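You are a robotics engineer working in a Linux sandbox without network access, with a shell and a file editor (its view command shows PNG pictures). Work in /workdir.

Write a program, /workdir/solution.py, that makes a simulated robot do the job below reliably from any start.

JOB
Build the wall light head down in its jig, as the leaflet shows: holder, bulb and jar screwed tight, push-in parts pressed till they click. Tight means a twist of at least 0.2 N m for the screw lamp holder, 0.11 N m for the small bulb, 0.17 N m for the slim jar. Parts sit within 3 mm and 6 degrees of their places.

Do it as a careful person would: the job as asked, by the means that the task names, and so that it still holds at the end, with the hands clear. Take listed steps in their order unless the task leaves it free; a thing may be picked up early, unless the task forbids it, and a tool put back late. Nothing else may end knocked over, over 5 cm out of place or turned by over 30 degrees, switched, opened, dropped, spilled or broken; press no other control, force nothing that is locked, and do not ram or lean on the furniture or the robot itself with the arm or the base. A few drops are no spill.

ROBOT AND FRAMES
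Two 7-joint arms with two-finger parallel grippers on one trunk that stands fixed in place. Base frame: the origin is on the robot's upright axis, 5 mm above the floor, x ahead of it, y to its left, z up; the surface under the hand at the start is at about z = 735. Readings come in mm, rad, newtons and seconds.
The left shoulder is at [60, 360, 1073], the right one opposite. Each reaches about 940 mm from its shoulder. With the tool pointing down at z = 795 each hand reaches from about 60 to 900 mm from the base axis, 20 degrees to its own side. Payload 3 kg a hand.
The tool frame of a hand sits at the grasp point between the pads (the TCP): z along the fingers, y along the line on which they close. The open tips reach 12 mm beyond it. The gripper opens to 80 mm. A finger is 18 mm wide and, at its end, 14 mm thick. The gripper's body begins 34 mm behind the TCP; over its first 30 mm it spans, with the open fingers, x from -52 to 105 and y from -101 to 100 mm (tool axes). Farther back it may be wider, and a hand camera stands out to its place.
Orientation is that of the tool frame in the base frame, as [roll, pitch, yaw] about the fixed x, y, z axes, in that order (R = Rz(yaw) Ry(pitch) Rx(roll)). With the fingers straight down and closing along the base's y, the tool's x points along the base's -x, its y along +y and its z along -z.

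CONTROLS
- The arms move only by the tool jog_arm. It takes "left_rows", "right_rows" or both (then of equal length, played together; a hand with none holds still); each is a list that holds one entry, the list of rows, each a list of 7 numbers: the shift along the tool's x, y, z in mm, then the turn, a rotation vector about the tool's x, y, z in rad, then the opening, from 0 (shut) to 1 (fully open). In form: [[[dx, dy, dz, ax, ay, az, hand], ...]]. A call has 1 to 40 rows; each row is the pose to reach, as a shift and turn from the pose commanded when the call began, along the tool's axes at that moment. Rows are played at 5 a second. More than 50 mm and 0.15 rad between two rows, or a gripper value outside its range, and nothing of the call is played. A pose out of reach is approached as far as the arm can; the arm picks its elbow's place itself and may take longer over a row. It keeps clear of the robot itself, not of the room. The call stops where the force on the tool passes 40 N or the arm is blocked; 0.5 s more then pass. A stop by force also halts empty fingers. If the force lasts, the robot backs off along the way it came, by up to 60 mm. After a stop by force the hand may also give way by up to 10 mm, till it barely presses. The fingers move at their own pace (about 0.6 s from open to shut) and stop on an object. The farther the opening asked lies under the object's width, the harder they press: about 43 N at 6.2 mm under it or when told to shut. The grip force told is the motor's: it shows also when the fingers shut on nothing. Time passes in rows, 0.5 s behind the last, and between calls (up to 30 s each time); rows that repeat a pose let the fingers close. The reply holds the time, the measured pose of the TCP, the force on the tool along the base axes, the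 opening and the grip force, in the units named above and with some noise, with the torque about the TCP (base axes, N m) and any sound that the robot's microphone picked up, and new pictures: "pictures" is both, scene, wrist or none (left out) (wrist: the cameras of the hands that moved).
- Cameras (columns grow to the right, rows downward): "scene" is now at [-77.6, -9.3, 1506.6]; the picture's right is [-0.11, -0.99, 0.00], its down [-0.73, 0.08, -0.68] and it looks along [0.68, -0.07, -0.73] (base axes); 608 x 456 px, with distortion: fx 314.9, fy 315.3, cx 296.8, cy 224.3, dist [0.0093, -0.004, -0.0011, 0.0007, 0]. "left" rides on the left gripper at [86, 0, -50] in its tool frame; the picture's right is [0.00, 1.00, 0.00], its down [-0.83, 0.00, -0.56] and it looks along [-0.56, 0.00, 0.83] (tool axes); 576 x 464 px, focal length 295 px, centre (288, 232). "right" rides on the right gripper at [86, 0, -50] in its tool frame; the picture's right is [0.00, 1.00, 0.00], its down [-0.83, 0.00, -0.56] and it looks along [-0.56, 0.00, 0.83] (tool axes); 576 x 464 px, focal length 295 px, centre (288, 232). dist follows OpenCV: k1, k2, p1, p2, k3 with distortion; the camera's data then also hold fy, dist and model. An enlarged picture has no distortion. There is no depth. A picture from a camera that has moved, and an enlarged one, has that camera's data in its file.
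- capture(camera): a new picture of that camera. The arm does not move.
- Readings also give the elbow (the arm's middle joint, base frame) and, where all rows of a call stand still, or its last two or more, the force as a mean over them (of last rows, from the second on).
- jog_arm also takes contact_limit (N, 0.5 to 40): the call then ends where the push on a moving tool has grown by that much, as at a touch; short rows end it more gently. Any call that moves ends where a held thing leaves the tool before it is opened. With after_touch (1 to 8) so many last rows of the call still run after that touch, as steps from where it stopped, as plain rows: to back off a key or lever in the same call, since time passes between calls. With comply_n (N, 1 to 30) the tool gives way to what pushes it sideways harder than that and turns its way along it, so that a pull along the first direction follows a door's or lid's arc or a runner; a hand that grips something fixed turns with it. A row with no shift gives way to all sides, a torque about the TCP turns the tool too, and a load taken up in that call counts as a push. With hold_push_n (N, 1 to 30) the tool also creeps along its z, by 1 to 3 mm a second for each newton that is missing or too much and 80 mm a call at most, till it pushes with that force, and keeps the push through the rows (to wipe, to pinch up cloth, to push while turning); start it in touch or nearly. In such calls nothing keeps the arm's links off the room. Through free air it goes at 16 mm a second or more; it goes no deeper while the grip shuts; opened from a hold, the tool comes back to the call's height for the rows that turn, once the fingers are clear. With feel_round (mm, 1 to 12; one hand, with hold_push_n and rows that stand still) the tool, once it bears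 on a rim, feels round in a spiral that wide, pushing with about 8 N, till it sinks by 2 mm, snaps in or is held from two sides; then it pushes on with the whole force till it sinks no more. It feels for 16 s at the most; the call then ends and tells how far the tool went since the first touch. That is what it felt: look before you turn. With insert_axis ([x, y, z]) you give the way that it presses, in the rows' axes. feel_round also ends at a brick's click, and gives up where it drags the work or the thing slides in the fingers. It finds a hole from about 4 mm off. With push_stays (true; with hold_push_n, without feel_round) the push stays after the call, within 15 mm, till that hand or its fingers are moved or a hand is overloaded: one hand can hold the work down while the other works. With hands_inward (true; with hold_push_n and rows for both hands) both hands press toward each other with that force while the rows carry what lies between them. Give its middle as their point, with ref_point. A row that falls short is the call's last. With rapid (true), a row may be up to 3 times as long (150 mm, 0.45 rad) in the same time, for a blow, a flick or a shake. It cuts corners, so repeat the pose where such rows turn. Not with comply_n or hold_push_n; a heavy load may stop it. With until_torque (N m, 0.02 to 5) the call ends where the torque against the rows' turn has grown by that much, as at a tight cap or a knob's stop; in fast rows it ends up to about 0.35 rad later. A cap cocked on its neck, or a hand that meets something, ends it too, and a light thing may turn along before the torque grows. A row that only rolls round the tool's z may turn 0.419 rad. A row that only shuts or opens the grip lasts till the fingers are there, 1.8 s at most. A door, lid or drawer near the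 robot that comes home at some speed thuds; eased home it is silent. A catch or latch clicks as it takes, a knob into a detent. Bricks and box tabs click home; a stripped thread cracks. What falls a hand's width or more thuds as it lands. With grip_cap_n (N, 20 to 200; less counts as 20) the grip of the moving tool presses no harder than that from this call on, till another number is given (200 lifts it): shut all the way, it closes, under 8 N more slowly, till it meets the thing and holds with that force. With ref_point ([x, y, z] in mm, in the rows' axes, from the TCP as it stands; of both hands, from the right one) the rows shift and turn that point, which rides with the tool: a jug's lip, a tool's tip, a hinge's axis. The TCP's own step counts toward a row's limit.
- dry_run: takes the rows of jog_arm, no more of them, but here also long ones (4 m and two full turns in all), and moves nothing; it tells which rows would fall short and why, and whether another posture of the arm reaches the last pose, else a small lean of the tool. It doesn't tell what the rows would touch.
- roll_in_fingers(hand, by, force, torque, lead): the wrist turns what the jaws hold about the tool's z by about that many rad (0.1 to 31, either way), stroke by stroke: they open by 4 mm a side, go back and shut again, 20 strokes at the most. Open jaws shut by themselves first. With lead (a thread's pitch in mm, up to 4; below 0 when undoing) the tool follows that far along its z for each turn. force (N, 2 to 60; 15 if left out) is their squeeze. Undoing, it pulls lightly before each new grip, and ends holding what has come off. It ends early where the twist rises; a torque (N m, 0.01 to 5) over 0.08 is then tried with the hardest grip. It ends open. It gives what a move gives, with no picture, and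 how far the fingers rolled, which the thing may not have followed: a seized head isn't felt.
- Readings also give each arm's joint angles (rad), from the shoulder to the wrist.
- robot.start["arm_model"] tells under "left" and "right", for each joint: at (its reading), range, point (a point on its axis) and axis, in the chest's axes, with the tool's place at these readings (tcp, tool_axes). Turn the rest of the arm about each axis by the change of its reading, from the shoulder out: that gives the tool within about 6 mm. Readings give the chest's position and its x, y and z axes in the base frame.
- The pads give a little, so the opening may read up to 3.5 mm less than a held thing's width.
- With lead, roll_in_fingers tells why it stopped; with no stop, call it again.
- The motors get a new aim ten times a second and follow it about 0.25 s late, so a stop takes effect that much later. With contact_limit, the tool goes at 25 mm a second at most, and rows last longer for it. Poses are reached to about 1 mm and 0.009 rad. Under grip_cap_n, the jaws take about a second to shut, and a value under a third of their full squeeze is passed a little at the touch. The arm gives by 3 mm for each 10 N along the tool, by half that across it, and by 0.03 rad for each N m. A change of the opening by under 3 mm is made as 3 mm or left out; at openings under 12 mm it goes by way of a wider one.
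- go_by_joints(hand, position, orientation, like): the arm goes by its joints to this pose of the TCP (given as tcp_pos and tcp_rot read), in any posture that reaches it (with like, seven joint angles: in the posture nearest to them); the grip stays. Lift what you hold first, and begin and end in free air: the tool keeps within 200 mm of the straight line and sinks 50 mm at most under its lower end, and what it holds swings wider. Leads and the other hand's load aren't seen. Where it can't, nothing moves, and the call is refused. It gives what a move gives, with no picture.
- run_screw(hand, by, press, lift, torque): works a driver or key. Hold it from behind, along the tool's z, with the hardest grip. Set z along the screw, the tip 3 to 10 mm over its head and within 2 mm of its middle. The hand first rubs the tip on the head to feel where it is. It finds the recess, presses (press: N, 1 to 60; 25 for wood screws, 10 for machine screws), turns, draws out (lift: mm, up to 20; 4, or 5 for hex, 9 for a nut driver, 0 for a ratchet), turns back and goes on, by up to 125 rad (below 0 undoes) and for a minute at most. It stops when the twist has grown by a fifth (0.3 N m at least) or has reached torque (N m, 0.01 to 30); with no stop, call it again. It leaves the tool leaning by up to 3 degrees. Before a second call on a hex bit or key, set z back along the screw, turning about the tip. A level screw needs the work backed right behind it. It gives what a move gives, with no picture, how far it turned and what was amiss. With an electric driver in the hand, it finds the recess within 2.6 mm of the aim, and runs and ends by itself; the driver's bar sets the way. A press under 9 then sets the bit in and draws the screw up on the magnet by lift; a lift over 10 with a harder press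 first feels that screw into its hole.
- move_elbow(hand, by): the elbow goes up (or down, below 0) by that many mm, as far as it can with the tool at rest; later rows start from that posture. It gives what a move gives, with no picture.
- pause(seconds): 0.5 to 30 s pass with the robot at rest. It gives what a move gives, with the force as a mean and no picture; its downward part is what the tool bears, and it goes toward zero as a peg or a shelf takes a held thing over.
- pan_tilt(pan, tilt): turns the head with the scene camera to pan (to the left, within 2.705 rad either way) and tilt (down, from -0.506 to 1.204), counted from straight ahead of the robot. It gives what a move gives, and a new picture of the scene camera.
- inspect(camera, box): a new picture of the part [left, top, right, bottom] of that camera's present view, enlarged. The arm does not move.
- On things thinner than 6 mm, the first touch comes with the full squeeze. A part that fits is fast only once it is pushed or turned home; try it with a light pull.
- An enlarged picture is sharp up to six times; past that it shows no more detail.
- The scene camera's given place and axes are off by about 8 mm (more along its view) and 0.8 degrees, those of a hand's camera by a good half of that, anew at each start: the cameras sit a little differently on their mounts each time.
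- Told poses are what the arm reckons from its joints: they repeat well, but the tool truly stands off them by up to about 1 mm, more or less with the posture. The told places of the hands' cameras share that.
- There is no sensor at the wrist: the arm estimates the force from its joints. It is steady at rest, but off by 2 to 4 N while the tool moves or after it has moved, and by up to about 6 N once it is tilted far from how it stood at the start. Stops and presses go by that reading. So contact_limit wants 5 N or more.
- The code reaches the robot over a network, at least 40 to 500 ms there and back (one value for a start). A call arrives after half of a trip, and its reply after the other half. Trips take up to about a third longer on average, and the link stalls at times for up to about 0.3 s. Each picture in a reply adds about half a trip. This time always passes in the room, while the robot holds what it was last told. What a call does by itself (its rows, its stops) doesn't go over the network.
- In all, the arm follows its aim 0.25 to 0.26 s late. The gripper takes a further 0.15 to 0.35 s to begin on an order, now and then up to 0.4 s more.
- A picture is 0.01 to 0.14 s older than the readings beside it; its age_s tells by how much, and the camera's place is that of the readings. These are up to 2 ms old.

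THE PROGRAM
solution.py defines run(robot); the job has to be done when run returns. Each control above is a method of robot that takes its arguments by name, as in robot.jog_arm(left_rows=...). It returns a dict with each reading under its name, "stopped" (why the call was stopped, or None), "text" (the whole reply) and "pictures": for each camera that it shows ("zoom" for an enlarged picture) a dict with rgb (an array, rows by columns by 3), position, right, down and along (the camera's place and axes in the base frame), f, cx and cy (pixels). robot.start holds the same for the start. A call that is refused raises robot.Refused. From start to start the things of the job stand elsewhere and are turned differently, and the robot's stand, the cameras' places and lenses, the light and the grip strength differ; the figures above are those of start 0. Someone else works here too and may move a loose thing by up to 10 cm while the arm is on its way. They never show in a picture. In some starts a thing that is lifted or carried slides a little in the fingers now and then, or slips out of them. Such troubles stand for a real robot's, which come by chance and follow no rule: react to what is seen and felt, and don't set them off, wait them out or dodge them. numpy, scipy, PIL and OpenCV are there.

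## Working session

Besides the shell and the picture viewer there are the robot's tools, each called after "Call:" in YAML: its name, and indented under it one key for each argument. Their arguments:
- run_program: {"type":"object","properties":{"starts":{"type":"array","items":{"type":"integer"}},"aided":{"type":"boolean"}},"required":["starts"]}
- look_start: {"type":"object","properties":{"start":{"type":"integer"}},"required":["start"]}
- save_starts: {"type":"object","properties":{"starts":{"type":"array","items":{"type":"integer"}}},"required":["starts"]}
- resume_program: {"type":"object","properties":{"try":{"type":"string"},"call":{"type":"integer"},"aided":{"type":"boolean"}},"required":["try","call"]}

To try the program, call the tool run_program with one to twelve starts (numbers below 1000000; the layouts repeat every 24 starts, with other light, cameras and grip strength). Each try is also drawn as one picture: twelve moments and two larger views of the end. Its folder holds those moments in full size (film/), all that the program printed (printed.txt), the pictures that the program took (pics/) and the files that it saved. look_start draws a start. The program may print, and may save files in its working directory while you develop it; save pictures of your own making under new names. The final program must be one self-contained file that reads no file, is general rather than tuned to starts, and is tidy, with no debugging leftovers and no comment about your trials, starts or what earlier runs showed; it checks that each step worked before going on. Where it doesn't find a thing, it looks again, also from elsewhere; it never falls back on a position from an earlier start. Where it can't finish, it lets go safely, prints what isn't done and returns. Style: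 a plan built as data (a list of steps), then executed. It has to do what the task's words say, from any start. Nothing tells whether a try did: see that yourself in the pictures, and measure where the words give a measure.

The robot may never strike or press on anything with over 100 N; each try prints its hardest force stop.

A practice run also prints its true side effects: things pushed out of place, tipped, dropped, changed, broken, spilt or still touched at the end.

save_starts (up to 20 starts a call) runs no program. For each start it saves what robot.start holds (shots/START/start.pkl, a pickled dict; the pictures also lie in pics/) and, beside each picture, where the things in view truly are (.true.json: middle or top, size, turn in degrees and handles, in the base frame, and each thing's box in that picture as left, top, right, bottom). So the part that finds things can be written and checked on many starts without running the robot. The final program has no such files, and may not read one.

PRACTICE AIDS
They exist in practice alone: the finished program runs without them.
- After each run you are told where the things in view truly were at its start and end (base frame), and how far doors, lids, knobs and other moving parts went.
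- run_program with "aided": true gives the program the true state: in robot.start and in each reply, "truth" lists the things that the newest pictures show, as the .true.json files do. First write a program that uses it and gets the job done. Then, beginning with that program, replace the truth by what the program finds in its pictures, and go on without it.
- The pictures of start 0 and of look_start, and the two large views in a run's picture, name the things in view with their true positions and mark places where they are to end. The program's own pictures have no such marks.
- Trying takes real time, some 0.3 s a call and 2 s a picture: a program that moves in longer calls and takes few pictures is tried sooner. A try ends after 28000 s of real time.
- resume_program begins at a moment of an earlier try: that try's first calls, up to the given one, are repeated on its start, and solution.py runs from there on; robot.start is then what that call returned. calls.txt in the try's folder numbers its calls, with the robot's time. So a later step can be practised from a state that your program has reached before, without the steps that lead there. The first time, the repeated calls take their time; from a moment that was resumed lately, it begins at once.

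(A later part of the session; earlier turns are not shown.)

```bash
cd /workdir && cat src/80_grasp.py
```

```text
# ---------------------------------------------------------------- choosing grasps

# tool is the pose of the TCP in the part's frame; spare is the most that each finger may stand off before closing.
Grasp = namedtuple("Grasp", "tool width cost spare", defaults=[0, 7])
ALL_ROUND = np.arange(24) * PI / 12
CLOSING_Y, CLOSING_X = (0, PI), (PI / 2, -PI / 2)
TILTS = np.array([0, 8, -8, 16, -16, 24, -24, 32]) * DEG


def from_top(width, tip, spins=ALL_ROUND, tilts=TILTS, at=(0, 0), cost=0.0):
    """Grasps along a part's axis, with the fingertips at the height tip."""
    return [Grasp(shift(*at, tip + 6 * np.cos(tilt) + 9 * abs(np.sin(tilt))) @ turn(spin * Z) @ turn(tilt * Y) @ DOWN
                  @ shift(z=-6), width, cost + 3 * abs(tilt)) for spin in spins for tilt in tilts]


def from_side(width, height, depth, spins=ALL_ROUND, cost=0.0, rolls=(0, PI), tilts=(0, 0.25, -0.25, 0.55)):
    """Grasps across a part's axis, which lies depth beyond the TCP; unrolled, the camera is at the part's lower end."""
    return [Grasp(shift(z=height) @ turn(spin * Z) @ turn(-PI / 2 * Y) @ DOWN @ turn(roll * Z) @ turn(tilt * Y)
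                  @ shift(z=-depth), width, cost + 2 * abs(tilt))
            for spin, roll, tilt in itertools.product(spins, rolls, tilts)]


def by_ends(length, depth, spins=ALL_ROUND):
    return from_side(length, length / 2, depth, spins, 0.5, CLOSING_X)


def by_wall(width, tip, radius, bearings=ALL_ROUND[::2], cost=0.0, spare=7):
    """Grasps from the top with one finger inside a ring."""
    return [grasp._replace(tool=turn(bearing * Z) @ grasp.tool, spare=spare)
            for bearing in bearings for grasp in from_top(width, tip, CLOSING_X, TILTS[:5], (radius, 0), cost)]


def flipped(grasps):
    """The same grasps from below, for a part that has fallen on its head."""
    return [grasp._replace(tool=UPSIDE_DOWN @ grasp.tool, cost=grasp.cost + 2) for grasp in grasps]


GRASPS = {
    "hood": from_top(9.8, 124) + from_top(9.8, 137, cost=1) + from_side(9.8, 120, 5, rolls=[PI], tilts=(0, -0.25)),
    "disc": from_top(26, 8) + flipped([grasp._replace(tool=turn(spin * Z) @ grasp.tool) for spin in ALL_ROUND[::2]
                                       for grasp in from_top(76, -9, CLOSING_Y, [0], (27, 0))]),
    "spacer": from_top(20, 35) + from_side(20, 10, 5) + from_side(20, 34, 5),
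    "lid": (from_top(51.8, 2.5) + from_top(51.8, 8, cost=1) + by_wall(4.7, 6, 23.5, cost=2)
            + flipped(from_top(51.8, -10)) + from_side(51.8, 5, 5)),
    "holder": (from_top(27, 19) + from_side(27, 6, 4) + from_side(27, 2, 8, cost=0.5) + from_side(27, 18, 6)
               + from_side(27, 33, 8) + by_ends(37, 6) + flipped(from_top(27, -15))),
    "sleeve": by_wall(7, 12, 14.5, spare=4.5) + by_ends(22, 24.5),
    "pipe": (by_wall(3, 97, 43.4, [0]) + by_wall(3, 95, 43.4, ALL_ROUND[3::3], cost=1.5)
             + flipped(by_wall(3, -15, 43.4, [2, -2]))
             + [grasp._replace(tool=shift(69) @ grasp.tool)
                for grasp in from_side(40, 20, 30, CLOSING_X, 0, CLOSING_X, (0, 0.25, -0.25))]),
    "connector": (from_top(20, 22, CLOSING_Y) + from_top(20, 26.5, CLOSING_Y, cost=0.3)
                  + [grasp for height, cost in ((6, 0), (0, 0.5), (16, 0), (28, 0.5)) for higher in (0, 1)
                     for grasp in from_side(20, height, 7 + 3.5 * higher, CLOSING_Y, cost + higher)
                     + from_side(14, height, 5 + 5.5 * higher, CLOSING_X, cost + higher)]
                  + by_ends(34, 7, CLOSING_X + CLOSING_Y) + flipped(from_top(14, -14, CLOSING_X))),
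    "cover": (from_top(70, 18, CLOSING_Y) + from_top(18.8, 29.5, at=(0, -14), cost=1)
              + flipped(from_top(44, -18, CLOSING_X) + from_top(70, -18, CLOSING_Y))
              + from_side(70, 12, 6, CLOSING_Y) + from_side(44, 12, 18, CLOSING_X)),
    "grommet": (from_top(18, 12) + from_side(11, -2, 6) + from_side(11, -2, 9, cost=0.5)
                + from_side(18, 15, 7) + from_side(18, 22, 9, cost=0.5) + by_ends(26, 8) + flipped(from_top(11, -7))),
    "plate": (from_top(3, 82, CLOSING_X, at=(10.5, 10)) + from_top(3, 82, CLOSING_X, at=(10.5, -35), cost=1)
              + [grasp._replace(tool=shift(y=19) @ grasp.tool)
                 for grasp in from_side(5, 65.5, 8, CLOSING_Y, 0, CLOSING_X) if grasp.tool[0, 2] > 0]),
    "pin": (from_top(14, 20) + from_side(6, 3, 7) + from_side(6, 3, 9.5, cost=0.5) + from_side(6, -1.5, 8, cost=1)
            + from_side(14, 21, 8) + from_side(14, 30, 9, cost=0.5) + by_ends(28, 8) + flipped(from_top(6, -11))),
    "bulb": (from_top(31.2, 34) + from_side(13.4, 10, 4) + from_side(13.4, 7, 8, cost=0.5)
             + from_side(31.2, 42, 5)),
    "jar": (from_top(52, 73) + flipped(from_top(44, -14))
            + [grasp for height, depth, cost in ((48, 4, 0), (32, 6, 0.5), (80, 6, 0.5))
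               for grasp in from_side(52, height, depth, cost=cost, tilts=(0, 0.25, -0.25))]),
    "collar": from_top(60, 12.5) + flipped(by_wall(21.3, -14, 36.4)),
}
# Where the fingertips press on a part, and how far apart they are.
PRESSES = {
    "hood": from_top(0, 150),
    "disc": from_top(14, 20),
    "spacer": from_top(13, 44),
    "lid": from_top(36, 15),
    "sleeve": from_top(30, 22),
    "pipe": from_top(76, 110),
    "plate": from_top(0, 100, at=(10.5, 0)),
    "connector": from_top(0, 34, CLOSING_Y + CLOSING_X),
    "cover": from_top(0, 28.1, at=(0, 12)),
    "grommet": from_top(0, 26),
    "pin": from_top(0, 28),
    "collar": [grasp for grasp in from_side(65, 18.8, 12, tilts=(0.25, -0.25, 0.42, -0.42)) if grasp.tool[2, 2] < 0],
}
SKEWS = [turn_about(6 * Z, (lean, 0, yaw)) for lean, yaw in
         ((0, 0.22), (0, -0.22), (0, 0.45), (0, -0.45), (0.22, 0), (-0.22, 0))]
READY = 40.0  # how far short of a grasp the hand stops for a last look
SHOVE = 60.0  # how far a part is pushed to get at it
TOPPLING = ("hood", "plate", "grommet", "pin", "bulb")

Way = namedtuple("Way", "cost arm tool detail")
NO_WAY = Way(np.inf, None, None, None)


def cheapest(ways):
    return min(ways, key=lambda way: way.cost, default=NO_WAY)


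def spins_of(part):
    return ALL_ROUND if part.shape.round else np.arange(0, 6.2, SYMMETRY.get(part.name, 2 * PI))


def effort(arm, tools, way=None):
    """What it costs an arm to reach each tool pose, and the pose beside it that way gives."""
    postures, cost = arm.chain.solve(tools)
    if way:
        cost = np.maximum(cost, arm.chain.track([way(tool) for tool in tools], postures, 10)[1])
    for shunned in arm.shunned:
        apart = np.linalg.norm(np.subtract(tools, shunned) / (0.5, 0.5, 0.5, 100), axis=(1, 2))
        cost += 2 * np.maximum(1 - apart / 1.5, 0)
    return postures, cost


class Planner:
    """Finds the ways to bring one part to its home: directly, or from hand to hand."""

    def __init__(self, hands, part, home, step, obstacles):
        self.hands, self.rig, self.bench = hands, hands.rig, hands.bench
        self.part, self.home, self.step, self.obstacles = part, home, step, obstacles
        self.known = {}

    def remembered(self, method, arm, grasp):
        likeness = grasp.tool[2] if self.part.shape.round else grasp.tool.ravel()
        key = (method, arm, grasp.width, *np.round(likeness, 2))
            self.known[key] = method(arm, grasp).cost

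    def delivery(self, arm, grasp):
        """The tool's pose with the part at home, and how far above that the hand has to let go."""
        if grasp.tool[2, 2] > -0.7:
            return NO_WAY
        tools = [self.home @ turn(spin * Z) @ grasp.tool for spin in spins_of(self.part)]
        costs = effort(arm, tools, lambda tool: shift(z=self.step.via[0][2] + 40) @ tool)[1]
        costs += 4 * (self.step.torque > 0 and grasp.tool[2, 2] > -0.995)
        best = NO_WAY
        for k in costs.argsort():
            early = 0.0
            while early <= self.step.fall and costs[k] + 0.2 * early < best.cost:
                hand = hand_at(shift(z=early) @ tools[k], grasp.width + 4)
                room = room_between(hand, self.bench.stack, 4)
                if room > -0.3:
                    cost = (costs[k] + 0.2 * early + 0.2 * (4 - room) + 4 * max(0.9 - room, 0)
                            + 0.4 * (6 - room_between(hand[2:], self.bench.stack, 6)))
                    best = cheapest([best, Way(cost, arm, tools[k], early)])
                if room > 0.9:
                    break
                early += max(0.5, 1 - room)
        return best

    def partners(self, giver, grasp):
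        """The grasps with which the other hand can take the part over and deliver it, the best first."""

        def shut_and_open(hold, spare):
            return hand_at(hold.tool, hold.width - 1)[:2] + hand_at(hold.tool, hold.width + spare)

        giving, ways = shut_and_open(grasp, 8), []
        for other in GRASPS[self.part.name]:
            cost = other.cost + self.remembered(self.delivery, giver.other, other)
            ways.append(Way(cost + 1.5 - abs(other.tool[:3, 1] @ grasp.tool[:3, 1]), giver.other, None, other))
        for way in sorted(ways, key=lambda way: way.cost):
            if np.isfinite(way.cost):
                taking = shut_and_open(way.detail, 12)
                if room_between(giving, taking, 2) > 1.5 and room_between(giving[-1:], taking[-1:], 5) >= 5:
                    yield way

    def partner(self, giver, grasp):
        return next(self.partners(giver, grasp), NO_WAY)

    def hand_over(self, giver, grasp):
        """Where the giving hand holds the part out, and the grasp of the taking one."""
        jig, best = self.bench.jig.place[:3, 3], NO_WAY
        for partner in itertools.islice(self.partners(giver, grasp), 3):
            link = inv(grasp.tool) @ partner.detail.tool
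            apex = turn(swing(unit(Z + link[:3, 2] - 0.01 * X), -Z))
            apex = turn((giver.side * PI / 2 - np.arctan2(-apex[1, 2], -apex[0, 2])) * Z) @ apex
            tools = np.array([pose((x, y, jig[2] + z), turn(yaw * Z) @ turn(lean * Y) @ apex)
                              for x, y, z, yaw, lean in itertools.product(
                                  jig[0] + np.array([-90, -30, 30]), (-240, -120, 0, 120, 240), (110, 180, 260, 340),
                                  (-0.5, 0, 0.5), (0, 0.5, -0.5, 1.3, -1.3))])
            giving, costs = effort(giver, tools)
            taking, more = effort(giver.other, tools @ link, lambda tool: tool @ shift(z=-60))
            nearness = np.maximum(1 - np.linalg.norm(tools[:, :2, 3] - jig[:2], axis=1) / 170, 0)
            costs = partner.cost + (costs + more) / 2 + (tools[:, 2, 3] - jig[2]) / 200 + 6 * nearness
            for k in costs.argsort():
                if costs[k] < best.cost:
                    bodies = [hand_at(tool, 50) + arm.links(tool, joints) for arm, tool, joints in
                              ((giver, tools[k], giving[k]), (giver.other, tools[k] @ link, taking[k]))]
                    if (room_between(bodies[0] + bodies[1], self.obstacles, 25) >= 25
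                            and all(room_between(one, other[3:], 50) >= 50 for one, other in (bodies, bodies[::-1]))):
                        best = Way(costs[k], giver, tools[k], partner.detail)
        return best

    def onward(self, arm, grasp):
        """What it costs to go on from a grasp: to deliver, to hand over, or to put the part down and take it anew."""
        if "best" not in self.known:
            self.known["best"] = min(self.remembered(self.delivery, *pair)
                                     for pair in itertools.product(self.rig.arms, GRASPS[self.part.name]))
        direct = self.remembered(self.delivery, arm, grasp)
        if np.isfinite(direct):
            return direct
        return min(3 + self.remembered(self.partner, arm, grasp), self.known["best"] + 9 + self.part.shape.radius / 10)

    def free_spots(self, arm, spots):
        """Those of the spots that an arm reaches and where there is room for the part, the handiest first."""
        ring = np.array([outward(bearing, 0) for bearing in ALL_ROUND])
        area = np.vstack([ring * r + 6 * Z for r in spread(0, max(self.part.shape.radius, 36), 6)])
        spots = [spot for spot in spots if min(thing.distance(area + spot, 3) for thing in self.obstacles) >= 3
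                 and effort(arm, [pose(spot + 100 * Z, DOWN)])[1][0] < 3]
        return sorted(spots, key=lambda spot: max(norm(spot - each.chain.points[0]) for each in self.rig.arms)
                      - 3 * min(thing.distance(spot[None] + 70 * Z, 70) for thing in self.obstacles))

    def put_down(self, arm, grasp):
        """The tool's pose for laying the part on a free spot, from which it can be taken better."""
        shape = self.part.shape
        rests = [(0, min((resting(shape, attitude @ turn(spin * Z)) for spin in spins_of(self.part)),
                         key=lambda rest: rest[2] @ grasp.tool[:, 2])) for attitude in ATTITUDES[self.part.name]
                 if attitude is not UPRIGHT or self.part.name not in TOPPLING]
        if self.part.name not in CRADLED:
            rests.append((100, resting(shape, DOWN @ pose(axes=inv(grasp.tool)))))
        on_boards, on_table = (self.free_spots(arm, spots) for spots in self.bench.spots())
        ways = []
        for spot, (cost, rest), yaw in itertools.product(on_boards[:12:3] + on_table[:9:3], rests, ALL_ROUND[::4]):
            place = pose(spot) @ turn(yaw * Z) @ rest
            tool = place @ grasp.tool
            if tool[2, 2] < -0.8 and room_between(hand_at(shift(z=4) @ tool, grasp.width + 10), self.obstacles, 3) > 2:
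                cost = (cost or min(self.pick(place).cost, 100)) + 1.5 * (spot[2] < self.bench.height + 1)
                ways.append(Way(cost + effort(arm, [tool])[1][0], arm, tool, None))
        return cheapest(ways)

    def finishing(self, grasps):
        """The easiest of the grasps on the part where it stands in the stack."""
        tools = [self.part.place @ grasp.tool for grasp in grasps]
        ways = [Way(cost + grasp.cost, arm, tool, grasp) for arm in self.rig.arms
                for grasp, tool, cost in zip(grasps, tools, effort(arm, tools, lambda tool: shift(z=50) @ tool)[1])]
        best = NO_WAY
        for way in sorted(ways, key=lambda way: way.cost):
            if way.cost < best.cost:
                lowest = shift(z=min(self.home[2, 3] - self.part.place[2, 3], 0)) @ way.tool
                room = room_between(hand_at(lowest, way.detail.width + 4 * (self.step.torque > 0)), self.obstacles, 4)
                best = cheapest([best, way._replace(cost=way.cost + 0.3 * (4 - room) ** 2)])
        return best

    def room_for(self, tool, opening, needed):
        """The least room on the hand's way down to a grasp; the fingertips may come nearer to the ground."""
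        room = 4.0
        for back, up in ((4, 0), (0, 0), (15, 0), (READY, 0), (READY, 30), (READY, 70), (READY, 120), (READY, 170)):
            if room > needed:
                hand = hand_at(shift(z=up) @ tool @ shift(z=-back), opening)
                room = min(room, room_between(hand, self.obstacles, 4) + 2 * (back == 0))
        return room

    def spares_forearm(self, way):
        (joints,), _ = way.arm.chain.solve(way.tool)
        return room_between(way.arm.links(way.tool, joints), self.obstacles, 5) > 0

    def pick(self, place, skews=(UPRIGHT,)):
        """The best way to take the part from a place; a hand that comes askew turns the part as it closes."""
        options = [(grasp, skew) for grasp in GRASPS[self.part.name] for skew in skews
                   if (place @ grasp.tool @ skew)[2, 2] < -0.75]
        tools = [place @ grasp.tool @ skew for grasp, skew in options]
        ways = []
        for arm in self.rig.arms if options else ():
            crowding = max(0, 400 - abs(place[1, 3] - self.hands.parking(arm.other)[1, 3])) ** 3 / 2e6
            _, costs = effort(arm, tools, lambda at: at @ shift(z=-READY))
            for (grasp, skew), tool, cost in zip(options, tools, costs):
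                if np.isfinite(cost):
                    cost += crowding + grasp.cost + 4 * (1 + tool[2, 2]) + 12 * (3 - np.trace(skew[:3, :3]))
                    ways.append(Way(cost + self.onward(arm, grasp), arm, tool, (grasp, skew)))
        best = NO_WAY
        for way in sorted(ways, key=lambda way: way.cost):
            grasp, skew = way.detail
            for spare in sorted({2.5, 4.5, grasp.spare}) if way.cost < best.cost and self.spares_forearm(way) else ():
                opening = min((grasp.width + 18 * norm(skew[1, ::2])) / skew[1, 1] + 2 * spare, WIDEST)
                needed = max(4 - np.sqrt((best.cost - way.cost) / 0.5), -1)
                room = self.room_for(way.tool, opening, needed)
                if room <= needed:
                    break
                cost = way.cost + 0.5 * (4 - room) ** 2 + 0.2 * (7 - spare)
                best = cheapest([best, Way(cost, way.arm, way.tool, (grasp, opening, skew))])
        return best

    def best_pick(self):
        way = self.pick(self.part.place)
        if way.cost > self.known.get("best", 0) + 9:
            way = cheapest([way, self.pick(self.part.place, SKEWS)])
        return way

    def shove(self):
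        """Where shut fingers come down beside a part that cannot be grasped, and the shift that pushes it free."""
        part, ways = self.part, []
        points = apply(part.place, part.shape.points) - part.middle
        for out in (outward(bearing, 0) for bearing in ALL_ROUND[::2]):
            track = [part.at(pose(far * out + 5 * Z) @ part.place) for far in np.linspace(15, SHOVE, 4)]
            if room_between(track, self.obstacles, 1) > 0:
                behind = part.middle + ((points @ out).min() - 22) * out
                tools = np.array([pose(behind + height * Z) @ turn(spin * Z) @ turn(tilt * Y) @ DOWN
                                  for height in (points[:, 2].min() + 18, max(points[:, 2].max() + 2, 18))
                                  for spin in ALL_ROUND[::2] for tilt in (0, 0.35, -0.35)])
                afterwards = min(self.pick(pose(SHOVE * out) @ part.place).cost, 100 + 5 * out[0])
                for arm in self.rig.arms:
                    costs = np.maximum(effort(arm, tools)[1], effort(arm, pose(SHOVE * out) @ tools)[1])
                    ways += [Way(cost + afterwards, arm, tool, (SHOVE + 8) * out) for cost, tool in zip(costs, tools)]
        for way in sorted(ways, key=lambda way: way.cost):
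            if (np.isfinite(way.cost) and self.spares_forearm(way)
                    and all(self.room_for(pose(share * way.detail) @ way.tool, 0, 3) > 3 for share in (0, 0.5, 1))):
                return way
        return NO_WAY
```

```bash
cd /workdir && cat src/35_search.py src/50_arm.py
```

```text
# ---------------------------------------------------------------- searching pictures for a shape

BEARINGS = 8
LARGE = 230.0  # a thing of this radius shows only in part in each overview


def ramp(value, zero, one):
    return np.clip((value - zero) / (one - zero), 0, 1)


def square(size):
    return np.ones((int(size) | 1,) * 2, np.uint8)


def widened(edges, size):
    """The strongest edge round each spot, in a picture shrunk by size."""
    return cv2.blur(cv2.dilate(cv2.blur(edges, (3, 3)), square(1.5 * size)), (size + 1, size + 1))[::size, ::size]


class Clues:
    """How well each spot of an overview suits each colour and each direction of edge."""

    def __init__(self, view):
        self.view = view
        red, green, blue = cv2.split(np.log(cv2.GaussianBlur(view.rgb.astype(np.float32), (0, 0), 1.3) + 8))
        tones = cv2.merge([green, red - green, green - blue])[::2, ::2]
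        warm = tones[(tones[..., 1] > 0.04) & (tones[..., 2] > 0.08)]
        light, redness, yellowness = cv2.split(tones - np.median(warm[::7] if len(warm) else tones[0], axis=0))
        self.warmth = redness + yellowness
        plain = ramp(self.warmth, -0.09, -0.19)
        colours = {WHITE: ramp(self.warmth, -0.05, -0.15) * ramp(light, -0.7, -0.2), STEEL: plain,
                   GREY: plain * ramp(light, 0.55, 0.3),
                   BLACK: np.maximum(plain * ramp(light, 0.25, 0), ramp(light, -1, -1.4)),
                   RED: ramp(redness - yellowness, 0.25, 0.45), BRASS: ramp(yellowness - redness, 0.14, 0.24),
                   ORANGE: ramp(np.minimum(redness, yellowness), 0.08, 0.2)}
        colours[WOOD] = colours[GLASS] = 1 - np.max(list(colours.values()), axis=0)
        self.colours = np.array([255 * colours[key] for key in sorted(colours)], np.uint8)
        slopes = [cv2.Sobel(tone, -1, 1, 0) + 1j * cv2.Sobel(tone, -1, 0, 1)
                  for tone in (1.6 * green, 5 * cv2.GaussianBlur(red - blue, (0, 0), 1.5))]
        squared = sum(slope ** 2 for slope in slopes)
        power = np.abs(squared) + 1e-9
        strength = power ** 2 / (power ** 2 + max(14 * np.median(power[::4, ::4]), 0.02) ** 2)
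        edges = [np.uint8(255 * strength * ramp(np.real(squared * np.exp(-2j * PI * k / BEARINGS)) / power, 0.65, 0.88))
                 for k in range(BEARINGS)]
        self.edges = {level: np.array([widened(layer, 2 ** level) for layer in edges]) for level in range(1, 6)}
        self.table = self.free = self.table_top()

    def table_top(self):
        """The hull of the large patches of wood."""
        wood = cv2.erode(np.uint8(self.colours[WOOD, ::4, ::4] > 200), square(3))
        patches = cv2.findContours(wood, cv2.RETR_EXTERNAL, cv2.CHAIN_APPROX_SIMPLE)[0]
        large = [patch for patch in patches if cv2.contourArea(patch) > 0.02 * wood.size]
        top = np.zeros_like(wood)
        if large:
            cv2.fillConvexPoly(top, cv2.convexHull(np.vstack(large)), 1)
        return cv2.dilate(top, square(3))[None]

    def uncovered(self, things, height):
        """Where a level plane shows between the things and the hands, in a picture shrunk by 8."""
        grid = np.stack(np.meshgrid(*(np.arange(0, side, 8) for side in self.view.size)), axis=-1)
        return np.uint8(self.view.sees(self.view.on_level(grid.reshape(-1, 2), height), things)).reshape(grid.shape[:2])

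    def leave_out(self, things, height):
        """Keeps the search off known things, but not off the platforms, on which parts may lie."""
        shown = (self.uncovered([thing for thing in things if thing.name not in PLATFORMS], height)
                 & self.uncovered([thing for thing in things if thing.name == "jig"], height + PLATFORMS["jig"] + 1))
        self.free = cv2.erode(shown, square(3), borderValue=0) & self.table

    def mark_glass(self, boards, height):
        """Glass shows as a patch less warm than the table or the board behind it."""
        bare = self.uncovered(boards, height)
        shown = self.free[0] > 0
        board, table = (np.median([0, *self.warmth[::4, ::4][shown & (bare == kind)]]) for kind in (0, 1))
        usual = cv2.resize(np.where(bare, table, board), self.warmth.shape[::-1])
        self.colours[GLASS] = 255 * ramp(cv2.blur(self.warmth, (3, 3)) - usual, -0.015, -0.05)

    def read(self, maps, layers, pixels):
        scale = round(self.view.size[0] / maps.shape[2])
        column = np.clip((pixels[..., 0] / scale + 0.5).astype(int), 0, maps.shape[2] - 1)
        row = np.clip((pixels[..., 1] / scale + 0.5).astype(int), 0, maps.shape[1] - 1)
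        return maps[layers, row, column]

    def loose(self, colour, pixels):
        """How far pixels on the table show a colour that no known thing accounts for."""
        return self.read(self.colours, colour, pixels) / 255 * self.read(self.free, 0, pixels)

    def tally(self, shape, place, shifts, tolerance):
        """For each shift of a shape: outline found, outline in sight, colour found, colour in sight."""
        view = self.view
        local = inv(view.camera) @ place
        outline, tangents, skin, colours = shape.looks(inv(local)[:3, 3])
        shifts = (shifts @ view.camera[:3, :3]).astype(np.float32)[:, None]
        run = view.pixels(apply(local, outline + tangents)) - view.pixels(apply(local, outline))
        bearings = np.round(np.arctan2(run[:, 0], -run[:, 1]) / PI * BEARINGS).astype(int) % BEARINGS
        level = int(np.clip(np.round(np.log2(1.3 * tolerance * view.f / max(local[2, 3], 50))), 1, 5))
        sums = []
        for points, maps, layers in ((outline, self.edges[level], bearings), (skin, self.colours, colours)):
            pixels = view.pixels(apply(local, points).astype(np.float32) + shifts)
            free = self.read(self.free, 0, pixels)
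            sums += [(self.read(maps, layers, pixels) * free).mean(axis=1) / 255, free.mean(axis=1)]
        return np.array(sums)

    def overlap(self, thing, others):
        """The area where a thing's colours show within its silhouette, and that of both taken together."""
        view, shape = self.view, thing.shape
        local = inv(view.camera) @ thing.place
        grain = max(apply(local, shape.middle)[2], 50) / view.f
        corners = view.pixels(apply(local, shape.points[::5]))
        low, high = np.clip([corners.min(axis=0) - 10 / grain, corners.max(axis=0) + 10 / grain], 0, view.size)
        step = max(2, shape.radius / grain / 30)
        grid = np.stack(np.meshgrid(*(np.arange(a, b + 1, step) for a, b in zip(low, high))), axis=-1)
        eye, rays = inv(local)[:3, 3], columns((grid.reshape(-1, 2) - view.centre) / view.f, [1]) @ local[:3, :3]
        depth, colour = shape.hit(eye, rays)
        inside = np.isfinite(depth)
        halo = cv2.dilate(np.uint8(inside).reshape(grid.shape[:2]), square(20 / grain / step)).ravel() > inside
        inside &= self.read(self.table, 0, grid).ravel() > 0
        inside[inside] = view.sees(apply(thing.place, eye + rays[inside] * depth[inside, None]), others)
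        within, around = grid.reshape(-1, 2)[inside], grid.reshape(-1, 2)[halo & (shape.colour != WOOD)]
        shown = self.read(self.colours, colour[inside], within) / 255
        areas = np.array([shown.sum(), len(shown) + 0.5 * self.loose(shape.colour, around).sum()])
        return areas * (step * grain) ** 2 + (0, 0.08 * shape.radius ** 2)


def resting(shape, attitude):
    """The pose of a shape that lies on the origin in the given attitude."""
    middle = apply(attitude, shape.middle)
    return pose((-middle[0], -middle[1], -apply(attitude, shape.points)[:, 2].min()), attitude)


def tumbled(shape):
    """All the attitudes in which a shape may come to rest after a fall."""
    planes, centre = ConvexHull(shape.edges[:, :3]).equations, shape.centre
    heights = -planes @ [*centre, 1]
    downs = []
    for k in heights.argsort():
        normal = planes[k, :3]
        down = np.array([0, -norm(normal[:2]), normal[2]]) if shape.round else normal
        if ((planes @ [*centre + heights[k] * normal, 1]).max() < 0.02 * shape.radius
                and all(down @ other < 0.96 for other in downs)):
            downs.append(down)
    return [turn(swing(down - 1e-6 * Y, -Z)) for down in downs]


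def nearest(clues, point, count):
    return sorted(clues, key=lambda clue: clue.view.remoteness(point))[:count]


def sunk(thing, others):
    """How deep a thing would reach into the others."""
    points = apply(thing.place, thing.shape.points[sample(len(thing.shape.points), 400)])
    return -min([other.distance(points, 0) for other in others], default=0)


def stride(shape):
    return max(3.0, shape.radius / 11)


def candidates(clues, shape, attitudes, grounds, cell, others):
    """The poses in which a shape suits the pictures best, on square cells of ground; no two are alike."""
    step = stride(shape)
    ticks = spread(-cell / 2, cell / 2, step)
    shifts = np.array(list(itertools.product(ticks, ticks, [0])))
    around = grounds[:, None, :3, 3] + shifts * (1 + shape.radius / cell) + min(shape.high - shape.low) / 2 * Z
    shown = sum(clue.loose(shape.colour, clue.view.project(around)) for clue in clues)
    seen = sum(clue.read(clue.free, 0, clue.view.project(around)) for clue in clues)
    places = []
    for attitude in attitudes:
        yaws = [0] if shape.round and abs(attitude[2, 2]) > 0.99 else spread(0, 2 * PI, 1.6 * step / shape.radius)
        places += [turn(yaw * Z) @ resting(shape, attitude) for yaw in yaws]
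    found = []
    for ground in grounds[(shown > 0.5 * seen + 0.2).sum(axis=1) > 2]:
        near = nearest(clues, ground[:3, 3], 3 if shape.radius < LARGE else 9)
        for place in ground @ np.array(places):
            outline, outline_seen, colour, colour_seen = sum(clue.tally(shape, place, shifts, 0.7 * step)
                                                             for clue in near)
            merit = outline / (outline_seen + 0.3) * (0.3 + colour / (colour_seen + 0.3))
            found.append((merit.max(), pose(shifts[merit.argmax()]) @ place))
    best, middle = [], pose(shape.middle)
    for _, place in sorted(found, key=lambda entry: -entry[0])[:400]:
        if (len(best) < 10
                and all(np.greater(gap(place @ middle, other @ middle), (3 * step, 0.5)).any() for other in best)
                and (shape.colour != GLASS or sunk(Thing("guess", shape, shift(z=3) @ place), others) < 2.5)):
            best.append(place)
    return best


def likeliest(clues, name, guesses, others, play):
    """The merit, from 0 to 1, and the pose of the best of the guesses once they are fitted; play is their leeway."""

    def judged(place, reach):
        thing = Thing(name, shape, place)
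        near = nearest(clues, thing.middle, 5 if shape.radius < LARGE else 12)
        share, = fit([clue.view for clue in near], [thing], {thing: play}, others, np.geomspace(reach, 1.3, 5), most=70)
        common, whole = sum(clue.overlap(thing, others) for clue in near)
        return share ** 0.6 * (common / whole) ** 1.5 * ramp(sunk(thing, others), 7, 2.5), thing.place

    def best():
        return max(tried, key=lambda entry: entry[0])

    shape = SHAPES[name]
    tried = [judged(place, 1.3 * stride(shape)) for place in guesses]
    if not tried:
        return 0.0, None
    if name == "leaflet":  # the lines between its pictures look like its edges
        tried += [judged(best()[1] @ shift(y=y), 9) for y in spread(-135, 135, 13)]
    chance, centre, reach = np.random.default_rng(0), shape.centre, 3 + 0.4 * stride(shape)
    tried += [judged(place, reach) for place in twins(Thing(name, shape, best()[1]), upturned=False)]
    for pivot in (None, None, None, centre, shape.middle, None, None, None):
        place = best()[1]
        nudge = chance.normal(size=6) * np.minimum(play, leeway(1.5, 2.5 / shape.radius))
        point, vector = (centre, nudge[3:]) if pivot is None else (pivot, PI * Z)
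        tried.append(judged(pose(nudge[:3]) @ turn_about(apply(place, point), vector) @ place, reach))
    return best()


# ---------------------------------------------------------------- the arms

PALM = Shape(Block(WHITE, (-22, 22), (-101, 101), (-64, -34)), Block(WHITE, (-32, 32), (-103, 103), (-108, -64)),
             Block(BLACK, (-53, -22), (-16, 16), (-80, -42)), Block(BLACK, (70, 106), (-22, 22), (-82, -38)),
             Block(BLACK, (30, 95), (-20, 20), (-115, -78)),
             Lathe(WHITE, [(0, -260), (48, -260), (48, -108), (0, -108)]), step=5)
FINGER = Shape(Block(BLACK, (-9, 9), (0, 14), (-6, 12)), Block(WHITE, (-10.5, 10.5), (3, 20), (-18, -6)),
               Block(WHITE, (-10.5, 10.5), (6, 26), (-34, -18)), step=2)
OCTAGON = np.array([(0, -1), (0.42, -1), (1, -0.42), (1, 0.42), (0.42, 1), (0, 1)])
BALL, BERTH = (Shape(Lathe(WHITE, radius * OCTAGON), step=radius / 4.7) for radius in (66, 100))
WIDEST = 80.0
ROW_SHIFT, ROW_TURN, ROW_DROP = 45.0, 0.14, 18.0


def divide(start, goal, step=ROW_SHIFT, angle=ROW_TURN):
    """Evenly spaced poses on the straight way from start to goal."""
    count = int(np.ceil(max(np.divide(gap(start, goal), (step, angle)).max(), 1)))
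    return [between(start, goal, (k + 1) / count) for k in range(count)]


def paced(poses, pace):
    """As few rows as trace the way through the poses, at a share of the greatest speed and slower on the way down."""
    fine = [step for a, b in zip(poses, poses[1:]) for step in divide(a, b, 4, 0.02)]
    rows = [poses[0]]
    for here, ahead in zip(fine, fine[1:]):
        if np.greater([*gap(rows[-1], ahead), (rows[-1] - ahead)[2, 3]], (pace * ROW_SHIFT, ROW_TURN, ROW_DROP)).any():
            rows.append(here)
    return rows[1:] + fine[-1:] * 2


def joined(first, second, axis):
    """Two pictures side by side, with the brighter one dimmed to match at the seam."""
    gain = np.median((np.take(first, -1, axis) + 1.0) / (np.take(second, 0, axis) + 1.0), axis=0)
    return np.concatenate([first * np.minimum(1 / gain, 1), second * np.minimum(gain, 1)], axis=axis)


def hand_at(tool, width):
    aside = shift(y=width / 2)
    return [Thing("finger", FINGER, tool @ aside), Thing("finger", FINGER, tool @ turn(PI * Z) @ aside),
            Thing("palm", PALM, tool)]


class Rig:
    """The robot with its newest readings; fastened is set when a part is heard to click or felt to be tight."""

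    def __init__(self, robot):
        self.robot, self.state = robot, dict(robot.start)
        self.left, self.right = self.arms = Arm(self, "left", 1), Arm(self, "right", -1)
        self.left.other, self.right.other = self.right, self.left
        self.fastened = False

    def call(self, control, **arguments):
        holds = [arm.hold if arm.held else None for arm in self.arms]
        try:
            reply = getattr(self.robot, control)(**arguments)
            self.state.update(reply)
        except self.robot.Refused as refusal:
            raise Trouble(f"{control} was refused: {refusal}") from refusal
        finally:
            for arm, hold in zip(self.arms, holds):
                if f"{arm.name}_rows" in arguments or arguments.get("hand") == arm.name:
                    arm.take_note(hold)
        self.fastened |= any(sign in reply["text"] for sign in ("snap", "click", "rose to the torque asked"))
        for arm in self.arms:
            told = f"({arm.name} hand): the held thing left" in reply["text"]
            if arm.held and (told or arm.width < max(arm.held_width - 9, 0.8)):
                raise Dropped(f"the {arm.held.name} slipped out of the {arm.name} hand")
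        return reply


class Arm:
    """One arm with its gripper and its camera."""

    def __init__(self, rig, name, side):
        self.rig, self.name, self.side = rig, name, side
        chest = pose(rig.state["chest position"], Rotation.from_matrix(np.array(rig.state["chest axes"]).T).as_matrix())
        self.chain = Chain(rig.state["arm_model"][name], chest)
        self.opening, self.other, self.mount = WIDEST, None, Offset()
        self.aim, self.held, self.held_width = self.pose, None, 0.0
        self.shunned = []  # tool poses at which the present step went wrong
        self.caught = False  # whether moving the hand would drag the lamp out of the jig
        self.first = View(rig.state["pictures"][name], self.mount, Offset(), [])
        self.told = inv(self.pose) @ self.first.told

    def read(self, key):
        return np.array(self.rig.state[f"{self.name}_{key}"], float)

    @property
    def pose(self):
        return pose(self.read("tcp_pos"), Rotation.from_euler("xyz", self.read("tcp_rot")).as_matrix())

    @property
    def joints(self):
        return self.read("joint angles")

    @property
    def twist(self):
        return abs(self.joints[2])

    @property
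    def width(self):
        return float(self.read("grip_width"))

    @property
    def eye(self):
        return (self.pose @ self.told)[:3, 3]

    @property
    def hold(self):
        """The tool's pose in the frame of the thing that it holds."""
        return inv(self.held.place) @ self.pose

    def links(self, tool, joints, ball=BALL):
        """Balls that cover the arm from its foot to the hand."""
        (own,), (points,), (axes,) = self.chain.forward(joints)
        upper = [*np.linspace(points[1] - 200 * Z, points[1], 3), *np.linspace(points[1], points[3], 4)[1:-1]]
        lower = [*np.linspace(points[3], points[5], 6)[:-1], points[5] + 45 * axes[5], points[5] - 45 * axes[5],
                 apply(own, -245 * Z)]
        return [Thing("arm", ball, pose(middle)) for middle in [*upper, *lower + (tool - own)[:3, 3]]]

    def ground(self):
        """What the other arm has to keep off: this one, with a wide berth round its elbow and forearm."""
        return self.body() + self.links(self.pose, self.joints, BERTH)[4:]

    def body(self, tool=None, joints=None):
        """The forearm, the hand and what it holds: as they stand, or with the tool at the given pose."""
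        tool, joints = self.pose if tool is None else tool, self.joints if joints is None else joints
        carried = [self.held.at(tool @ inv(self.hold))] if self.held else []
        return hand_at(tool, max(self.width, self.opening)) + carried + self.links(tool, joints)

    def crosses(self, tool, joints):
        """Whether the arm would lie over or under the other one."""
        own, other = (np.array([part.middle[:2] for part in parts]) for parts in
                      (self.body(tool, joints), self.other.links(self.other.pose, self.other.joints)))
        return np.linalg.norm(own[:, None] - other, axis=2).min() < 150

    def aimed(self, eye, bearing, tilt):
        """The tool pose that puts the camera at eye, facing the bearing; tilt makes it look more steeply down."""
        axes = turn(bearing * Z) @ turn(tilt * Y) @ DOWN
        return pose(eye - axes[:3, :3] @ self.told[:3, 3], axes)

    def rows(self, poses):
        steps = [inv(self.aim) @ goal for goal in poses]
        return {f"{self.name}_rows": [[[*step[:3, 3].tolist(), *rotvec(step).tolist(), float(self.opening / WIDEST)]
                                       for step in steps]]}

    def would_meet(self, poses):
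        """Whether the robot itself is in the way."""
        return "would meet" in self.rig.robot.dry_run(**self.rows(poses[:40]))["text"]

    def play(self, poses, **options):
        """Moves through the poses; returns the last reply."""
        for first in range(0, len(poses), 40):
            batch = poses[first:first + 40]
            rows, self.aim = self.rows(batch), batch[-1]
            reply = self.rig.call("jog_arm", **rows, **options)
            if reply["stopped"]:
                break
        return reply

    def take_note(self, hold):
        """After a call: reckons what pose is commanded, which the joints' friction hides, and where the load is."""
        close = np.less(gap(self.aim, self.pose), (1.6, 0.015)).all()
        self.aim = between(self.pose, self.aim, 0.65 * close)
        if self.held:
            self.held.place = self.pose @ inv(hold)

    def follow(self, poses, **options):
        reply = self.play(poses, **options)
        if reply["stopped"] or (np.array(gap(self.pose, poses[-1])) > (15, 0.1)).any():
            raise Trouble(f"the {self.name} hand fell short: {reply['stopped']}")

    def line(self, goal, step=20):
        self.follow(divide(self.aim, goal, step))

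    def creep(self, goal, way):
        """Comes up to goal along a direction, in ever shorter legs till the tool is well on that line."""
        for back in (2.5, 1.2, 0.5, 0):
            self.line(pose(-back * way) @ goal, 10)
            if norm(np.cross((goal - self.pose)[:3, 3], way)) < 0.4 or self.read("ft_force") @ way < -8:
                break

    def probe(self, goal, force=7, step=4):
        """Moves towards goal till something is touched; returns how far it still is."""
        self.play(divide(self.aim, goal, step), contact_limit=force)
        return gap(self.pose, goal)[0]

    def grip(self, opening):
        self.opening = min(opening, WIDEST)
        self.play([self.aim] * 3)

    def swung(self, joints):
        """How far the elbow stands aside from the line from shoulder to wrist."""
        shoulder, elbow, wrist = self.chain.forward(joints)[1][0, 1::2]
        return abs((elbow - shoulder) @ unit(np.cross(Z, wrist - shoulder)))

    def leg(self, route):
        """The first poses of a route, up to where the elbow will have swung aside."""
        joints = self.joints
        for count, goal in enumerate(route, 1):
            joints = self.chain.track(goal, joints, 3)[0]
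            if count >= 3 and self.swung(joints) > 80:
                return route[:count]
        return route

    def raise_elbow(self):
        if self.swung(self.joints) > 70:
            self.rig.call("move_elbow", hand=self.name, by=100)

    def untwist(self):
        """Turns the upper arm back if it has rolled far about itself; the empty hand needs free air for that."""
        if self.twist > 0.9 and not self.held:
            (posture,), _ = self.chain.solve(self.pose)
            with suppress(Trouble):
                self.rig.call("go_by_joints", hand=self.name, position=self.read("tcp_pos").tolist(),
                              orientation=self.read("tcp_rot").tolist(), like=posture.tolist())

    def sweep(self, goal, joints):
        """Poses and postures on a straight line to a goal and its posture, turning the way that the joints allow."""
        count = max(gap(self.pose, goal)[0] / 25, np.abs(joints - self.joints).max() / 0.2)
        shares = np.linspace(0, 1, int(count) + 2)[:, None]
        postures = self.joints + shares * (joints - self.joints)
        poses = self.chain.forward(postures)[0]
        poses[:, :3, 3] = self.pose[:3, 3] + shares * (goal - self.pose)[:3, 3]
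        poses[0], poses[-1] = self.pose, goal
        return poses, postures

    def view(self, picture, slack):
        hands = [piece for arm in self.rig.arms for piece in hand_at(arm.pose, arm.width)]
        return View(picture, self.mount, slack, hands)

    def enlarge(self, box):
        return self.rig.call("inspect", camera=self.name, box=[int(edge) for edge in box])["pictures"]["zoom"]

    def overview(self):
        """All that the camera sees, put together from four enlarged quarters."""
        half = self.first.size // 2
        tiles = [[self.enlarge([*half * (i, j), *half * (i + 1, j + 1)]) for i in (0, 1)] for j in (0, 1)]
        upper, lower = (joined(left["rgb"], right["rgb"], 1) for left, right in tiles)
        return self.view({**tiles[0][0], "rgb": joined(upper, lower, 0)}, Offset())

    def close_ups(self, *balls):
        """Enlarged pictures of those balls, each a middle and a radius, that lie in the camera's field."""
        views, slack, size = [], Offset(), self.first.size
        for point, radius in balls:
            local = apply(inv(self.pose @ self.told @ self.mount.place), point)
            half = size * np.clip(self.first.f * radius * norm(local) / max(local[2], 1) ** 2 / size[1], 1 / 11.5, 0.5)
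            if local[2] > 20 and self.first.inside(self.first.pixels(local), -half[1] / 2):
                middle = np.clip(self.first.pixels(local), half, size - half)
                views.append(self.view(self.enlarge([*middle - half, *middle + half]), slack))
        return views
```

```bash
cd /workdir && ./lg 046_start140 | grep -n "step" | head -30; ./lg 046_start140 | grep -v "pick ->" | awk '/step 10 /,/step 11 /' | cut -c1-170
```

```text
1:151 ===== step 0 hood t=168 cpu=205
22:203 ===== step 1 disc t=231 cpu=216
41:255 ===== step 2 spacer t=311 cpu=242
59:300 ===== step 3 disc t=371 cpu=247
76:347 ===== step 4 lid t=424 cpu=252
94:392 ===== step 5 holder t=484 cpu=259
124:467 ===== step 6 sleeve t=760 cpu=272
141:516 ===== step 7 pipe t=821 cpu=280
161:569 ===== step 8 connector t=898 cpu=296
182:617 ===== step 9 connector t=968 cpu=307
216:699 ===== step 10 cover t=1087 cpu=320
258:851 ===== step 11 grommet t=1387 cpu=429
287:917 ===== step 12 plate t=1486 cpu=447
308:970 ===== step 13 pin t=1551 cpu=456
386:1089 ===== step 14 bulb t=1754 cpu=511
414:1165 ===== step 15 jar t=1926 cpu=525
445:1238 ===== step 16 collar t=2049 cpu=538
699 ===== step 10 cover t=1087 cpu=320
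711 m108 cover 3 share 0.80 moved [ 0.1 0.8 -0.4] 0.3deg
714 m109 cover 1 share 0.05 moved [-0. -3.8 0.1] 0.1deg
714 TROUBLE take the cover is no longer where it was
727 m110 cover 3 share 0.18 moved [2.8 2.2 0.5] 4.8deg
727 look_for cover cover
770 m111 cover 3 share 0.80 moved [0.4 0.3 0.5] 0.9deg
773 m112 cover 1 share 0.00 moved [0. 0. 0.] 0.0deg
773 TROUBLE take the cover is no longer where it was
783 m113 cover 3 share 0.79 moved [-0.7 0.3 0.3] 0.1deg
786 m114 cover 1 share 0.00 moved [0. 0. 0.] 0.0deg
786 TROUBLE take the cover is no longer where it was
796 m115 cover 3 share 0.79 moved [ 0. -0. -0.] 0.0deg
800 m116 cover 1 share 0.00 moved [0. 0. 0.] 0.0deg
800 TROUBLE take the cover is no longer where it was
810 m117 cover 3 share 0.78 moved [ 0. -0.1 -0.1] 0.0deg
813 m118 cover 1 share 0.68 moved [ 0.5 -0.9 -0.1] 0.1deg
817 grip right 0 -> 17.90 36.80
818 insert (1.15 right <618.0 58.4 879.7|0.1 -0.2 -100.9> 0.00) cover
826 m119 cover 4 share 0.85 moved [ 1.1 -0.7 0.3] 0.0deg
826 m120 cover 4 share 0.85 moved [ 1.1 -0.7 0.3] 0.0deg
826 m121 cover 4 share 0.84 moved [ 1.1 -0.6 0.4] 0.1deg
831 m122 cover 4 share 0.85 moved [ 0.2 -0.2 -0. ] 0.2deg
831 m123 cover 4 share 0.85 moved [ 0.2 -0.2 -0. ] 0.2deg
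831 m124 cover 4 share 0.85 moved [ 0.1 -0.3 0.1] 0.1deg
836 m125 cover 4 share 0.82 moved [ 0.1 0.1 -0.1] 0.3deg
836 m126 cover 4 share 0.83 moved [ 0.1 0.1 -0. ] 0.2deg
836 m127 cover 4 share 0.83 moved [ 0. 0.1 -0. ] 0.2deg
836 lower cover right 0.00
838 # jog_arm right {'contact_limit': 7} touch F [ 0.4 -2.7 0.7] w 17.90
838 probed <-0.3 0.7 1.2|-0.0 0.2 0.1>
838 press cover right
839 # jog_arm right {'contact_limit': 15} touch F [-1.4 -1.4 2. ] w 17.90
840 # jog_arm right {'contact_limit': 24} touch {'heard': 'snap'} F [-0.2 -0.8 2. ] w 17.90
841 grip right 22.80 -> 23.00 0.30
851 m128 cover 4 share 0.77 moved [ 0.3 0.4 -0. ] 0.7deg
851 verify 0.00 <0.1 0.1 -0.1|-0.2 -0.5 -0.2>
851 ===== step 11 grommet t=1387 cpu=429
```

```bash
cd /workdir && for r in runs/045_* runs/046_*; do echo "== $r"; grep -E "TROUBLE|DROP" $r/log.txt | cut -c1-140; done
```

```text
== runs/045_start126
 821     TROUBLE take the connector is no longer where it was
1402     TROUBLE line_up the left hand fell short: stopped in row 4 (left hand): the force on the tool passed its limit at 43 N (the reading
1421     TROUBLE line_up the left hand fell short: stopped in row 4 (left hand): the force on the tool passed its limit at 50 N (the reading
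1440     TROUBLE line_up the left hand fell short: stopped in row 4 (left hand): the force on the tool passed its limit at 51 N (the reading
1448     TROUBLE line_up the jar does not show in the hand
== runs/045_start130
 821    # DROP jog_arm stopped in row 9 (right hand): the held thing left the tool; the commanded pose is now the measured one 80.00 0.00
 821    TROUBLE insert the cover slipped out of the right hand
 882     TROUBLE take jog_arm was refused: 1.025 is not a number from 0 to 1
1095     TROUBLE take the fingers did not close on the pin as they should
== runs/045_start131
 363    # DROP jog_arm stopped in row 5 (right hand): the held thing left the tool; the commanded pose is now the measured one 79.80 0.00
 363    TROUBLE pick_up the disc slipped out of the right hand
 910     TROUBLE take the fingers did not close on the cover as they should
1259    # DROP jog_arm stopped in row 5 (left hand): the held thing left the tool; the commanded pose is now the measured one 0.00 80.00
1259    TROUBLE pick_up the bulb slipped out of the left hand
== runs/045_start132
 409     TROUBLE take the fingers did not close on the holder as they should
 833     TROUBLE study there is no free way for the left hand
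== runs/045_start133
== runs/045_start135
 771     TROUBLE take the grommet is no longer where it was
== runs/045_start136
 334    # DROP jog_arm stopped in row 4 (left hand): the held thing left the tool; the commanded pose is now the measured one 0.00 79.90
 334    TROUBLE pick_up the disc slipped out of the left hand
 386     TROUBLE take the disc is no longer where it was
== runs/045_start137
== runs/046_start138
== runs/046_start139
== runs/046_start140
 714     TROUBLE take the cover is no longer where it was
 773     TROUBLE take the cover is no longer where it was
 786     TROUBLE take the cover is no longer where it was
 800     TROUBLE take the cover is no longer where it was
== runs/046_start141
== runs/046_start142
 805    # DROP jog_arm stopped in row 5 (right hand): the held thing left the tool; the commanded pose is now the measured one 79.70 0.00
 805    TROUBLE pick_up the grommet slipped out of the right hand
1147    # DROP jog_arm stopped in row 5 (right hand): the held thing left the tool; the commanded pose is now the measured one 80.00 27.00
1147    TROUBLE pass_on the jar slipped out of the right hand
1413    TROUBLE locate the jar was not found
== runs/046_start143
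== runs/046_start144
 344     TROUBLE take the lid is no longer where it was
== runs/046_start145
```

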